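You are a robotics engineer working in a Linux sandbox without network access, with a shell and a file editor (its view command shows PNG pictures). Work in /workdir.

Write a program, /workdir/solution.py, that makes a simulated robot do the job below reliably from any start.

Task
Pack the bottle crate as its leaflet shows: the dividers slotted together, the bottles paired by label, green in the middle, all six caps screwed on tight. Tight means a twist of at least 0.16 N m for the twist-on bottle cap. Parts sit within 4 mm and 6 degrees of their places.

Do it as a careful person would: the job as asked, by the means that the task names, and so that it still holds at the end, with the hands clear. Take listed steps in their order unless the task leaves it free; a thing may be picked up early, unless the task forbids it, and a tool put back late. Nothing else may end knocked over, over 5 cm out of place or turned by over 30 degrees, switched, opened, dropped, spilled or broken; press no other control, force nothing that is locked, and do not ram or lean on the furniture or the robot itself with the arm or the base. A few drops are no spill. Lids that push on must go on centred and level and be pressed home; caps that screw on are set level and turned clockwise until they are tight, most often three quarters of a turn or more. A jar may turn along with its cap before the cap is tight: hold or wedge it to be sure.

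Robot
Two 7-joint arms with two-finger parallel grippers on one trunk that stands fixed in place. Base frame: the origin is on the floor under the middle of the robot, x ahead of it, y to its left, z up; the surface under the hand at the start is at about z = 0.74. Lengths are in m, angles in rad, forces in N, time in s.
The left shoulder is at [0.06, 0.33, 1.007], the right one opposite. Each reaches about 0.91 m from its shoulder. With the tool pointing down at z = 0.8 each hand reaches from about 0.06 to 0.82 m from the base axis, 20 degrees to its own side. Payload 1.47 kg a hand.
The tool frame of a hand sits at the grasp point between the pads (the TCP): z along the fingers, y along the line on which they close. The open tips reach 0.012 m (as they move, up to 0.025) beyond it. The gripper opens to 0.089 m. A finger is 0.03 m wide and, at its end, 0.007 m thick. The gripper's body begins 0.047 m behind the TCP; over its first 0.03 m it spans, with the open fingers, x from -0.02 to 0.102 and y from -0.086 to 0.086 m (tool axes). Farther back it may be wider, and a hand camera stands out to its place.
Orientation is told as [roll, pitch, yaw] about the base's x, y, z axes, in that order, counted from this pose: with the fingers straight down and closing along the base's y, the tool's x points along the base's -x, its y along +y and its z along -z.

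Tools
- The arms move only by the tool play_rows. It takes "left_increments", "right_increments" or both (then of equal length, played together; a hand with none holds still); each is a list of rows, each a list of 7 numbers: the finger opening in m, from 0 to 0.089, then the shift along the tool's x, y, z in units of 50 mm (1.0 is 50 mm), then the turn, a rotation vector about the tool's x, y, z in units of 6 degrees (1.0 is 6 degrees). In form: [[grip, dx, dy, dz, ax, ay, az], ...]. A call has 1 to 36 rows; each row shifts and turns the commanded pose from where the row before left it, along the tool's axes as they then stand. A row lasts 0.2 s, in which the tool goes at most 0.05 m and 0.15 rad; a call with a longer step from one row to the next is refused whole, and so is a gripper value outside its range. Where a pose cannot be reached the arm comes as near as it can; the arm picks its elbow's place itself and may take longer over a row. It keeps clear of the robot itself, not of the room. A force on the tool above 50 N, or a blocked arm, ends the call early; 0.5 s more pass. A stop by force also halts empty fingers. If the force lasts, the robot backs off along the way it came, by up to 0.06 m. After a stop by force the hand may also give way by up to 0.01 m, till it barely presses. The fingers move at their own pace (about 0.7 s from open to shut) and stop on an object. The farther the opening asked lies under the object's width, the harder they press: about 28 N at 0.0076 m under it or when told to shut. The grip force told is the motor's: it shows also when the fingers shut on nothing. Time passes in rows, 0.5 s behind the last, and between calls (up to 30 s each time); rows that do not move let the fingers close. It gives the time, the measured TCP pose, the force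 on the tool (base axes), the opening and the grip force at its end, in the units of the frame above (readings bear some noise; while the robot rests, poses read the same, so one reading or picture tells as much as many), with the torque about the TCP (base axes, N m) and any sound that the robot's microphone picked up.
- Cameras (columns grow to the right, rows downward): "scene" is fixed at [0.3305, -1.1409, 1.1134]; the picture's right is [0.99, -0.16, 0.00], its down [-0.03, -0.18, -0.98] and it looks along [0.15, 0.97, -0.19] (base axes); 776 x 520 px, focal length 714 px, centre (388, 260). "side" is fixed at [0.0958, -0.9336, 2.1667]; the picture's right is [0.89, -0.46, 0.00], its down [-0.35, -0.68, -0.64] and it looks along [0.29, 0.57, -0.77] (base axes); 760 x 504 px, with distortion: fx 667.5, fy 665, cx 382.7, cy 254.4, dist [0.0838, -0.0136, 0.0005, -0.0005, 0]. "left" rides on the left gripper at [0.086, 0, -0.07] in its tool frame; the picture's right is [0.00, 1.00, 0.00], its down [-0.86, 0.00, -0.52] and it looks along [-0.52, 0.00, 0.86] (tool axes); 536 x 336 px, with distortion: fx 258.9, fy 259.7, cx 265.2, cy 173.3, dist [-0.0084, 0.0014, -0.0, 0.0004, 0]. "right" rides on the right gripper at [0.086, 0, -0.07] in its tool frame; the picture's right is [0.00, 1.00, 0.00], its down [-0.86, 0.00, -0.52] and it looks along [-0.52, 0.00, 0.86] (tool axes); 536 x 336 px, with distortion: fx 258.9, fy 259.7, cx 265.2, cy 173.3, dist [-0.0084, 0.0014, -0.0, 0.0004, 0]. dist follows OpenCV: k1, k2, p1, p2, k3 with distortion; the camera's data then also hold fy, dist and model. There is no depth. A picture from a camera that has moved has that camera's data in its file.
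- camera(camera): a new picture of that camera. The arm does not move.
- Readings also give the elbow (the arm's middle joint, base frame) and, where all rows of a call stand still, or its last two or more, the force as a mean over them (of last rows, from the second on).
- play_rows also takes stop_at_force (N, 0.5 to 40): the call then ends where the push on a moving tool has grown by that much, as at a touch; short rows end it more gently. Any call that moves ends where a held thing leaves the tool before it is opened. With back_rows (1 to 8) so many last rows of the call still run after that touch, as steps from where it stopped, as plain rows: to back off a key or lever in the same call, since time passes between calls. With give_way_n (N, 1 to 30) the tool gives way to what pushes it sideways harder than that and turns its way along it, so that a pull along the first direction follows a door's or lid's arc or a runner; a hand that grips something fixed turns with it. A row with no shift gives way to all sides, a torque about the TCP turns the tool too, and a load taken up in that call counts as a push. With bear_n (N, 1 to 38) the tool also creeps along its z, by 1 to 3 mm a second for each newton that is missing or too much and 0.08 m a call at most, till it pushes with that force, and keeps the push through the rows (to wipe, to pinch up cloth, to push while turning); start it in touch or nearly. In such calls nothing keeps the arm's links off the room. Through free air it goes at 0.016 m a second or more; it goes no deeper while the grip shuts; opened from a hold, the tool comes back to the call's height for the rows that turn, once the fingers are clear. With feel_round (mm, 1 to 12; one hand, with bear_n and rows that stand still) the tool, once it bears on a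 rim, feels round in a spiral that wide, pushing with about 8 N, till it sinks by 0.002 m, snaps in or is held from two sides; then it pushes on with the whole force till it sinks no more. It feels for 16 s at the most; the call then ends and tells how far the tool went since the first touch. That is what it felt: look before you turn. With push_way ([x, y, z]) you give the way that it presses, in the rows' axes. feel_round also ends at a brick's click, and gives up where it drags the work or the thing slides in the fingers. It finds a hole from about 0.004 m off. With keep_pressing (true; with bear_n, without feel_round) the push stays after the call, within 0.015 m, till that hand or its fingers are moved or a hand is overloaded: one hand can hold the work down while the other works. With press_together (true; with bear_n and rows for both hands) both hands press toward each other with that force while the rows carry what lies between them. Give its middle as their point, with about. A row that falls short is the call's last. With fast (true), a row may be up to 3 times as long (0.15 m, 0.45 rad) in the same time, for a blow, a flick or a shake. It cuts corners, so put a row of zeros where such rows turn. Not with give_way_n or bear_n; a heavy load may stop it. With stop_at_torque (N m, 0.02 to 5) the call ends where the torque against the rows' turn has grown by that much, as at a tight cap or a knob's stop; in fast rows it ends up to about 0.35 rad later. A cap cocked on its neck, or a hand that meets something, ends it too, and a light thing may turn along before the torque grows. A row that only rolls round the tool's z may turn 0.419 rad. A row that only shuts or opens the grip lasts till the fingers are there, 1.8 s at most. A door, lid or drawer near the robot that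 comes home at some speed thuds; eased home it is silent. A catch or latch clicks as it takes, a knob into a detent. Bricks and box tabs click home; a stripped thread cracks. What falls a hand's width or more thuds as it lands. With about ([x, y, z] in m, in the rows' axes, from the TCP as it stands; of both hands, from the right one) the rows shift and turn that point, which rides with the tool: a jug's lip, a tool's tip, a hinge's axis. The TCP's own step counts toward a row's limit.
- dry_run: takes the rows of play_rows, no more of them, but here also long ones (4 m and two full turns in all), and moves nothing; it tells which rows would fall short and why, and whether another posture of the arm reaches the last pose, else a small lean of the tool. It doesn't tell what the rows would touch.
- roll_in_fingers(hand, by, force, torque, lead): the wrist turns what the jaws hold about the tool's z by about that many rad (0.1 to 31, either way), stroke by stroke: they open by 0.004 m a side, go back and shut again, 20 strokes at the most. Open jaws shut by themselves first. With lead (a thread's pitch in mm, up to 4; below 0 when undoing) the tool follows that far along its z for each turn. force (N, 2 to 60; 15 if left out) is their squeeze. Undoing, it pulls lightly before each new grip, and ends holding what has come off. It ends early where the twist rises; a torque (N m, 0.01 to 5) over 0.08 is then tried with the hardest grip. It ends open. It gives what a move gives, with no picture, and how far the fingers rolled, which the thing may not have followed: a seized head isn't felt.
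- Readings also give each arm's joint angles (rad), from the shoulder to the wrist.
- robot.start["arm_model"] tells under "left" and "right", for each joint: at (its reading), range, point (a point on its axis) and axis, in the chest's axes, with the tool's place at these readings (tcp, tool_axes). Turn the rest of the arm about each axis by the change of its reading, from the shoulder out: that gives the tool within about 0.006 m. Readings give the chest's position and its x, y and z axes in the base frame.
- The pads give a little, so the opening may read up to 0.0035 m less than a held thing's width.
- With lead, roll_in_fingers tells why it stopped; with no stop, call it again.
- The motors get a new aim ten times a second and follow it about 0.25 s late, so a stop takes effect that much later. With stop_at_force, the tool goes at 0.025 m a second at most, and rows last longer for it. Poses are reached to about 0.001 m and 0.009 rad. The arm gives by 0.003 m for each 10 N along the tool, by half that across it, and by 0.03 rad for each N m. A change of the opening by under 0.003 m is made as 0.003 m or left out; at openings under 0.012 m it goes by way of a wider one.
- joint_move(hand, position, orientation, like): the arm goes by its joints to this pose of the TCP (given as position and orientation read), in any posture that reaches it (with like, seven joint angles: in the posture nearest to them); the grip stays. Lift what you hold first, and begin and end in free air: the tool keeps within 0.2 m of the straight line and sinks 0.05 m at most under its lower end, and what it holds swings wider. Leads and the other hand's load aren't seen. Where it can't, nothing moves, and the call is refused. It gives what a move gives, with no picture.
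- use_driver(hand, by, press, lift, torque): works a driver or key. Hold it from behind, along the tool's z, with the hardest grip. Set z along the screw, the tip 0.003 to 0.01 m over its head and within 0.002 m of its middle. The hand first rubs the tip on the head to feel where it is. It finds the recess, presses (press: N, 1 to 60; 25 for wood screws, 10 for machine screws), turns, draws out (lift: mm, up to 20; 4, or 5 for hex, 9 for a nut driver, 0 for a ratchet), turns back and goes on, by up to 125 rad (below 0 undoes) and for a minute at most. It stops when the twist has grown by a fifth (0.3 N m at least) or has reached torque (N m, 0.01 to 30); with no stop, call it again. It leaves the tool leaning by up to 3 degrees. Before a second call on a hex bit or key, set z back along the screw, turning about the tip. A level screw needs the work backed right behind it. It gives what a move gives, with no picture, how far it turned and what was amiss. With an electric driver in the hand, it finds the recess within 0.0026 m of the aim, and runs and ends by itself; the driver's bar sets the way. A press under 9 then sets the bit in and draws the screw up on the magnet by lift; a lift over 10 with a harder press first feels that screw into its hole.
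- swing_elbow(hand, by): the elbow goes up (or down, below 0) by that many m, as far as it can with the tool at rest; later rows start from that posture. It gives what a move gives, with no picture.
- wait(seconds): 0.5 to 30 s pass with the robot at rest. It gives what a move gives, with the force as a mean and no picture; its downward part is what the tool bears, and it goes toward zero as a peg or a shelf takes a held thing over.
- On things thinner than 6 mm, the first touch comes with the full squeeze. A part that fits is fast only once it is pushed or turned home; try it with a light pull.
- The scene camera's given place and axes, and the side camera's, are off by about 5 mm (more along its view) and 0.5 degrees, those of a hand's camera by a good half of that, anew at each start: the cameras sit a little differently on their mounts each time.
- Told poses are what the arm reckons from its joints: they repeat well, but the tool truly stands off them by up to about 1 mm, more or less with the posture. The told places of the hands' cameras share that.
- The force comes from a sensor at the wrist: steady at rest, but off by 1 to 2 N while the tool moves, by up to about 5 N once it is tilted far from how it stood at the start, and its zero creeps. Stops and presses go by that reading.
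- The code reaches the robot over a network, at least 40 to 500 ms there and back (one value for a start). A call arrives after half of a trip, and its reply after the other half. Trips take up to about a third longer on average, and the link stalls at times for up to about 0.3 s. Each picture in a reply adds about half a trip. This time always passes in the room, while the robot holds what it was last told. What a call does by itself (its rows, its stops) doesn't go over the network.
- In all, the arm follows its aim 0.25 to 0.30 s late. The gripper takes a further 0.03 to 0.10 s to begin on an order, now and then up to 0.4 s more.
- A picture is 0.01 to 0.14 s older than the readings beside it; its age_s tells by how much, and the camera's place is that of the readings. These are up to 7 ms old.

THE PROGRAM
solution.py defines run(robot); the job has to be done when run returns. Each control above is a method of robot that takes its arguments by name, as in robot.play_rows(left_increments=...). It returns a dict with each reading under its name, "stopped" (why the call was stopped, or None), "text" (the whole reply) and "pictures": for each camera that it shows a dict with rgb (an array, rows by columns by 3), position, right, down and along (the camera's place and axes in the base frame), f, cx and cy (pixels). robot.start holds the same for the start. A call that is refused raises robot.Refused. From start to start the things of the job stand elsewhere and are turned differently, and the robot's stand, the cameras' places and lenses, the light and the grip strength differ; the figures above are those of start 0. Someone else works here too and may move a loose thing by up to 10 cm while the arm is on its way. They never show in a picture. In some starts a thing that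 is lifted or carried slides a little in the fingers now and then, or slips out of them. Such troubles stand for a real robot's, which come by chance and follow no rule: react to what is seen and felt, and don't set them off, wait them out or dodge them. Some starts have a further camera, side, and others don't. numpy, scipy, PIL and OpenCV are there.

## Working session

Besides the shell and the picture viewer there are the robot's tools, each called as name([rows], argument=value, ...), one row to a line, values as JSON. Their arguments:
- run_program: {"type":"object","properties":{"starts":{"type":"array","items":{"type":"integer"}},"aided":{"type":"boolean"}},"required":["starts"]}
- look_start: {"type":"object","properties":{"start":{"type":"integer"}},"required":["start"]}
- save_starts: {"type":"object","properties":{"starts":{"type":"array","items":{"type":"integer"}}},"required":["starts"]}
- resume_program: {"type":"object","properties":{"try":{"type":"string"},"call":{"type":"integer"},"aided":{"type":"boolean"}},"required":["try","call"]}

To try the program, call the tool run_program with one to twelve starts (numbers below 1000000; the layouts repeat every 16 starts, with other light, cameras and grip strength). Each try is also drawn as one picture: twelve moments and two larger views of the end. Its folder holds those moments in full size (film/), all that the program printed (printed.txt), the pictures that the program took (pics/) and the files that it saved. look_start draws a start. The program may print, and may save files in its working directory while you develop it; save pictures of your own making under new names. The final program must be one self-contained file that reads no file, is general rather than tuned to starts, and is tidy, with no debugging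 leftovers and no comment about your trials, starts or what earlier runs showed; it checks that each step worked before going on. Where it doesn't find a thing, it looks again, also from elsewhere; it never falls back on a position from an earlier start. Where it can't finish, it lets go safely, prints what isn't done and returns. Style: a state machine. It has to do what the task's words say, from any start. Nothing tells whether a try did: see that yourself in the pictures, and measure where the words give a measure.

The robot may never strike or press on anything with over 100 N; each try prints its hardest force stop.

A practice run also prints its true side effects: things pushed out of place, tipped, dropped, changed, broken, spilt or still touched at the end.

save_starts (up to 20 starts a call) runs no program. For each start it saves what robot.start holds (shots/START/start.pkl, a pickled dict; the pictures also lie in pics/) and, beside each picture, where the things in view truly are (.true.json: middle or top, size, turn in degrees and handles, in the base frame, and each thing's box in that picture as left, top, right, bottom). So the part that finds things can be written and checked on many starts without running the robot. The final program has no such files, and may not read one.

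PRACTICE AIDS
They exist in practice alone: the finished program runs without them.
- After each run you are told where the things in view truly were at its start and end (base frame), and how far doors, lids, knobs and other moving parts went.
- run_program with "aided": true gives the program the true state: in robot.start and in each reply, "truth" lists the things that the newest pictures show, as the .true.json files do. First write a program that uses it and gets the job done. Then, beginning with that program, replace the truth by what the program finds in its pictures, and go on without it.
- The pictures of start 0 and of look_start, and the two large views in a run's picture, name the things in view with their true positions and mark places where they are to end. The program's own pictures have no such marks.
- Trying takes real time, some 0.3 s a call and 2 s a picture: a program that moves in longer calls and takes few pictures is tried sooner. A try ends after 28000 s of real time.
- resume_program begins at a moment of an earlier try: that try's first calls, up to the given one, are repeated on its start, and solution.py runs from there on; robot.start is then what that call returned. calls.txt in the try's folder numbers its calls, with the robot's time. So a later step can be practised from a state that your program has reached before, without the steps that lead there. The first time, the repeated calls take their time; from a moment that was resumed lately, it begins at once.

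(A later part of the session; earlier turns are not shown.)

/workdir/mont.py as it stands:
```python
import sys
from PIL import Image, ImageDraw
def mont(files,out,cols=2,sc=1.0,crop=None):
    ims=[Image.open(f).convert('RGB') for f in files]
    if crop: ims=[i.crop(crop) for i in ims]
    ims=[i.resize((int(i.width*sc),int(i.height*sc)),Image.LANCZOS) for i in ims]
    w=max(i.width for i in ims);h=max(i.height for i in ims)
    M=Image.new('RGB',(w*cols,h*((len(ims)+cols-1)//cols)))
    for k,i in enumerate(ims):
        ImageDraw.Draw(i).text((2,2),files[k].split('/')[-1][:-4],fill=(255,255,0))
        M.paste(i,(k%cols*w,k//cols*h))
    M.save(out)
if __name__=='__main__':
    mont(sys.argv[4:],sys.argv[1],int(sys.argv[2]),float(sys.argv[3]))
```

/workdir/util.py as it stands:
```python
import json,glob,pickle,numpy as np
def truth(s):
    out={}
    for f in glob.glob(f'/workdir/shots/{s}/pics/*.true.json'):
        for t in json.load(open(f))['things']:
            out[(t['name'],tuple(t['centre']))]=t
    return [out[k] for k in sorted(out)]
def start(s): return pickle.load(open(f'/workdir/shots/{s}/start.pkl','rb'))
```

```bash
cd /workdir && python3 mont.py pics/m.png 2 1.0 start0/pics/000_scene.png start0/pics/000_side.png start0/pics/000_left.png start0/pics/000_right.png && python3 -c "
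from util import *
for s in range(16):
    T=truth(s); print('---',s, [ (t['centre'][:2],t['yaw']) for t in T if 'crate' in t['name']])
    print('  div',[ (t['name'][0],t['centre'][:2],t['yaw']) for t in T if 'divider' in t['name']])
    print('  bot',[ (t['name'][0],*t['centre'][:2]) for t in T if 'mango' in t['name']])
    print('  cap',[ tuple(t['centre'][:2]) for t in T if 'cap' in t['name']])
"; ls runs/005_start4/pics | head -80
```

```text
--- 0 [([0.623, 0.091], 93.0)]
  div [('l', [0.755, -0.171], -81.0), ('s', [0.672, -0.184], -81.0), ('s', [0.713, -0.178], -81.0)]
  bot [('g', 0.497, 0.335), ('g', 0.854, 0.414), ('m', 0.625, 0.276), ('m', 0.752, 0.371), ('r', 0.591, 0.428), ('r', 0.75, 0.09)]
  cap [(0.448, -0.202), (0.459, -0.063), (0.496, 0.071), (0.559, -0.098), (0.566, -0.244), (0.598, -0.165)]
--- 1 [([0.612, 0.001], -81.0)]
  div [('l', [0.732, -0.265], -90.0), ('s', [0.648, -0.265], -90.0), ('s', [0.69, -0.265], -90.0)]
  bot [('g', 0.479, 0.159), ('g', 0.653, 0.351), ('m', 0.525, 0.245), ('m', 0.766, 0.292), ('r', 0.536, 0.355), ('r', 0.704, 0.169)]
  cap [(0.441, -0.256), (0.461, -0.134), (0.482, -0.326), (0.545, -0.182), (0.565, -0.286), (0.617, -0.374)]
--- 2 [([0.696, 0.019], -102.0)]
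  div [('l', [0.782, -0.215], -90.0), ('s', [0.698, -0.215], -90.0), ('s', [0.74, -0.215], -90.0)]
  bot [('g', 0.555, 0.326), ('g', 0.926, 0.35), ('m', 0.535, 0.192), ('m', 0.681, 0.332), ('r', 0.558, 0.408), ('r', 0.772, 0.22)]
  cap [(0.477, -0.075), (0.511, -0.311), (0.516, 0.06), (0.546, -0.195), (0.591, -0.28), (0.634, -0.201)]
--- 3 [([0.644, 0.041], -90.0)]
  div [('l', [0.76, -0.207], -89.0), ('s', [0.676, -0.208], -89.0), ('s', [0.718, -0.207], -89.0)]
  bot [('g', 0.566, 0.324), ('g', 0.751, 0.406), ('m', 0.451, 0.095), ('m', 0.635, 0.211), ('r', 0.473, 0.275), ('r', 0.744, 0.216)]
  cap [(0.453, -0.303), (0.454, -0.233), (0.479, -0.151), (0.592, -0.266), (0.6, -0.189), (0.601, -0.121)]
--- 4 [([0.537, 0.0], -96.0)]
  div [('l', [0.645, -0.298], -88.0), ('s', [0.561, -0.301], -88.0), ('s', [0.603, -0.299], -88.0)]
  bot [('g', 0.367, 0.13), ('g', 0.741, 0.326), ('m', 0.465, 0.164), ('m', 0.545, 0.287), ('r', 0.432, 0.377), ('r', 0.627, 0.187)]
  cap [(0.355, -0.361), (0.361, -0.024), (0.376, -0.249), (0.42, -0.365), (0.487, -0.245), (0.563, -0.177)]
--- 5 [([0.569, 0.004], -96.0)]
  div [('l', [0.697, -0.24], -77.0), ('s', [0.616, -0.26], -77.0), ('s', [0.657, -0.25], -77.0)]
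  bot [('g', 0.42, 0.247), ('g', 0.854, 0.313), ('m', 0.43, 0.07), ('m', 0.62, 0.285), ('r', 0.502, 0.347), ('r', 0.674, 0.169)]
  cap [(0.412, -0.144), (0.414, -0.256), (0.427, -0.344), (0.47, -0.246), (0.527, -0.371), (0.527, -0.167)]
--- 6 [([0.607, 0.037], -75.0)]
  div [('l', [0.693, -0.258], -91.0), ('s', [0.609, -0.256], -91.0), ('s', [0.651, -0.257], -91.0)]
  bot [('g', 0.435, 0.313), ('g', 0.757, 0.338), ('m', 0.501, 0.223), ('m', 0.586, 0.316), ('r', 0.557, 0.409), ('r', 0.631, 0.221)]
  cap [(0.412, -0.163), (0.414, 0.084), (0.438, -0.295), (0.516, -0.195), (0.549, -0.12), (0.63, -0.125)]
--- 7 [([0.673, 0.116], 6.0)]
  div [('l', [0.746, -0.082], -88.0), ('s', [0.662, -0.085], -88.0), ('s', [0.704, -0.083], -88.0)]
  bot [('g', 0.552, 0.411), ('g', 0.778, 0.51), ('m', 0.542, 0.289), ('m', 0.847, 0.41), ('r', 0.632, 0.489), ('r', 0.687, 0.37)]
  cap [(0.451, -0.123), (0.456, -0.042), (0.457, -0.255), (0.461, 0.154), (0.568, -0.215), (0.593, -0.091)]
--- 8 [([0.681, 0.025], -139.0)]
  div [('l', [0.782, -0.213], -74.0), ('s', [0.701, -0.236], -74.0), ('s', [0.741, -0.225], -74.0)]
  bot [('g', 0.622, 0.329), ('g', 0.664, 0.43), ('m', 0.576, 0.239), ('m', 0.813, 0.368), ('r', 0.503, 0.421), ('r', 0.712, 0.229)]
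  cap [(0.487, -0.066), (0.511, -0.309), (0.515, -0.133), (0.589, -0.194), (0.593, -0.278), (0.654, -0.343)]
--- 9 [([0.604, 0.13], 53.0)]
  div [('l', [0.714, -0.149], -107.0), ('s', [0.633, -0.125], -107.0), ('s', [0.673, -0.137], -107.0)]
  bot [('g', 0.48, 0.398), ('g', 0.72, 0.498), ('m', 0.596, 0.316), ('m', 0.774, 0.416), ('r', 0.588, 0.463), ('r', 0.685, 0.301)]
  cap [(0.4, -0.043), (0.401, 0.154), (0.402, -0.122), (0.442, -0.206), (0.485, -0.072), (0.55, -0.075)]
--- 10 [([0.636, 0.145], -87.0)]
  div [('l', [0.717, -0.119], -78.0), ('s', [0.635, -0.136], -78.0), ('s', [0.676, -0.128], -78.0)]
  bot [('g', 0.659, 0.417), ('g', 0.825, 0.541), ('m', 0.588, 0.304), ('m', 0.798, 0.401), ('r', 0.512, 0.494), ('r', 0.749, 0.302)]
  cap [(0.454, -0.182), (0.46, -0.094), (0.511, 0.036), (0.532, -0.188), (0.552, -0.1), (0.553, -0.028)]
--- 11 [([0.636, 0.135], 2.0)]
  div [('l', [0.737, -0.147], -98.0), ('s', [0.653, -0.135], -98.0), ('s', [0.695, -0.141], -98.0)]
  bot [('g', 0.581, 0.41), ('g', 0.739, 0.49), ('m', 0.584, 0.267), ('m', 0.688, 0.388), ('r', 0.545, 0.497), ('r', 0.676, 0.271)]
  cap [(0.451, -0.202), (0.471, 0.057), (0.476, -0.131), (0.551, 0.006), (0.576, -0.204), (0.619, -0.028)]
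--- 12 [([0.612, -0.054], 165.0)]
  div [('l', [0.757, -0.302], -78.0), ('s', [0.675, -0.32], -78.0), ('s', [0.716, -0.311], -78.0)]
  bot [('g', 0.517, 0.195), ('g', 0.649, 0.288), ('m', 0.633, 0.12), ('m', 0.789, 0.236), ('r', 0.557, 0.345), ('r', 0.784, 0.137)]
  cap [(0.501, -0.252), (0.504, -0.35), (0.525, -0.185), (0.57, -0.34), (0.601, -0.184), (0.608, -0.248)]
--- 13 [([0.624, -0.105], 170.0)]
  div [('l', [0.693, -0.306], -98.0), ('s', [0.61, -0.294], -98.0), ('s', [0.651, -0.3], -98.0)]
  bot [('g', 0.412, 0.185), ('g', 0.833, 0.212), ('m', 0.484, 0.067), ('m', 0.583, 0.205), ('r', 0.469, 0.315), ('r', 0.606, 0.107)]
  cap [(0.422, -0.206), (0.426, -0.39), (0.45, -0.097), (0.458, -0.31), (0.526, -0.358), (0.543, -0.277)]
--- 14 [([0.515, 0.071], -86.0)]
  div [('l', [0.719, -0.21], -62.0), ('s', [0.644, -0.249], -62.0), ('s', [0.682, -0.229], -62.0)]
  bot [('g', 0.425, 0.285), ('g', 0.546, 0.385), ('m', 0.365, 0.135), ('m', 0.631, 0.271), ('r', 0.455, 0.42), ('r', 0.666, 0.167)]
  cap [(0.359, -0.291), (0.36, -0.012), (0.369, -0.083), (0.392, -0.159), (0.502, -0.322), (0.52, -0.198)]
--- 15 [([0.625, 0.095], -90.0)]
  div [('l', [0.748, -0.178], -90.0), ('s', [0.664, -0.179], -90.0), ('s', [0.706, -0.178], -90.0)]
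  bot [('g', 0.496, 0.354), ('g', 0.892, 0.452), ('m', 0.536, 0.254), ('m', 0.635, 0.424), ('r', 0.542, 0.457), ('r', 0.738, 0.276)]
  cap [(0.449, -0.218), (0.47, 0.049), (0.503, -0.127), (0.511, -0.026), (0.579, -0.162), (0.605, -0.097)]
087_scene.json
087_scene.png
089_scene.json
089_scene.png
091_left.json
091_left.png
093_left.json
093_left.png
103_left.json
103_left.png
108_left.json
108_left.png
110_left.json
110_left.png
113_left.json
113_left.png
123_left.json
123_left.png
128_left.json
128_left.png
130_left.json
130_left.png
132_left.json
132_left.png
142_left.json
142_left.png
146_left.json
146_left.png
149_left.json
149_left.png
151_left.json
151_left.png
161_left.json
161_left.png
166_left.json
166_left.png
168_left.json
168_left.png
170_left.json
170_left.png
179_left.json
179_left.png
184_left.json
184_left.png
186_left.json
186_left.png
188_left.json
188_left.png
197_left.json
197_left.png
201_left.json
201_left.png
204_scene.json
204_scene.png
```

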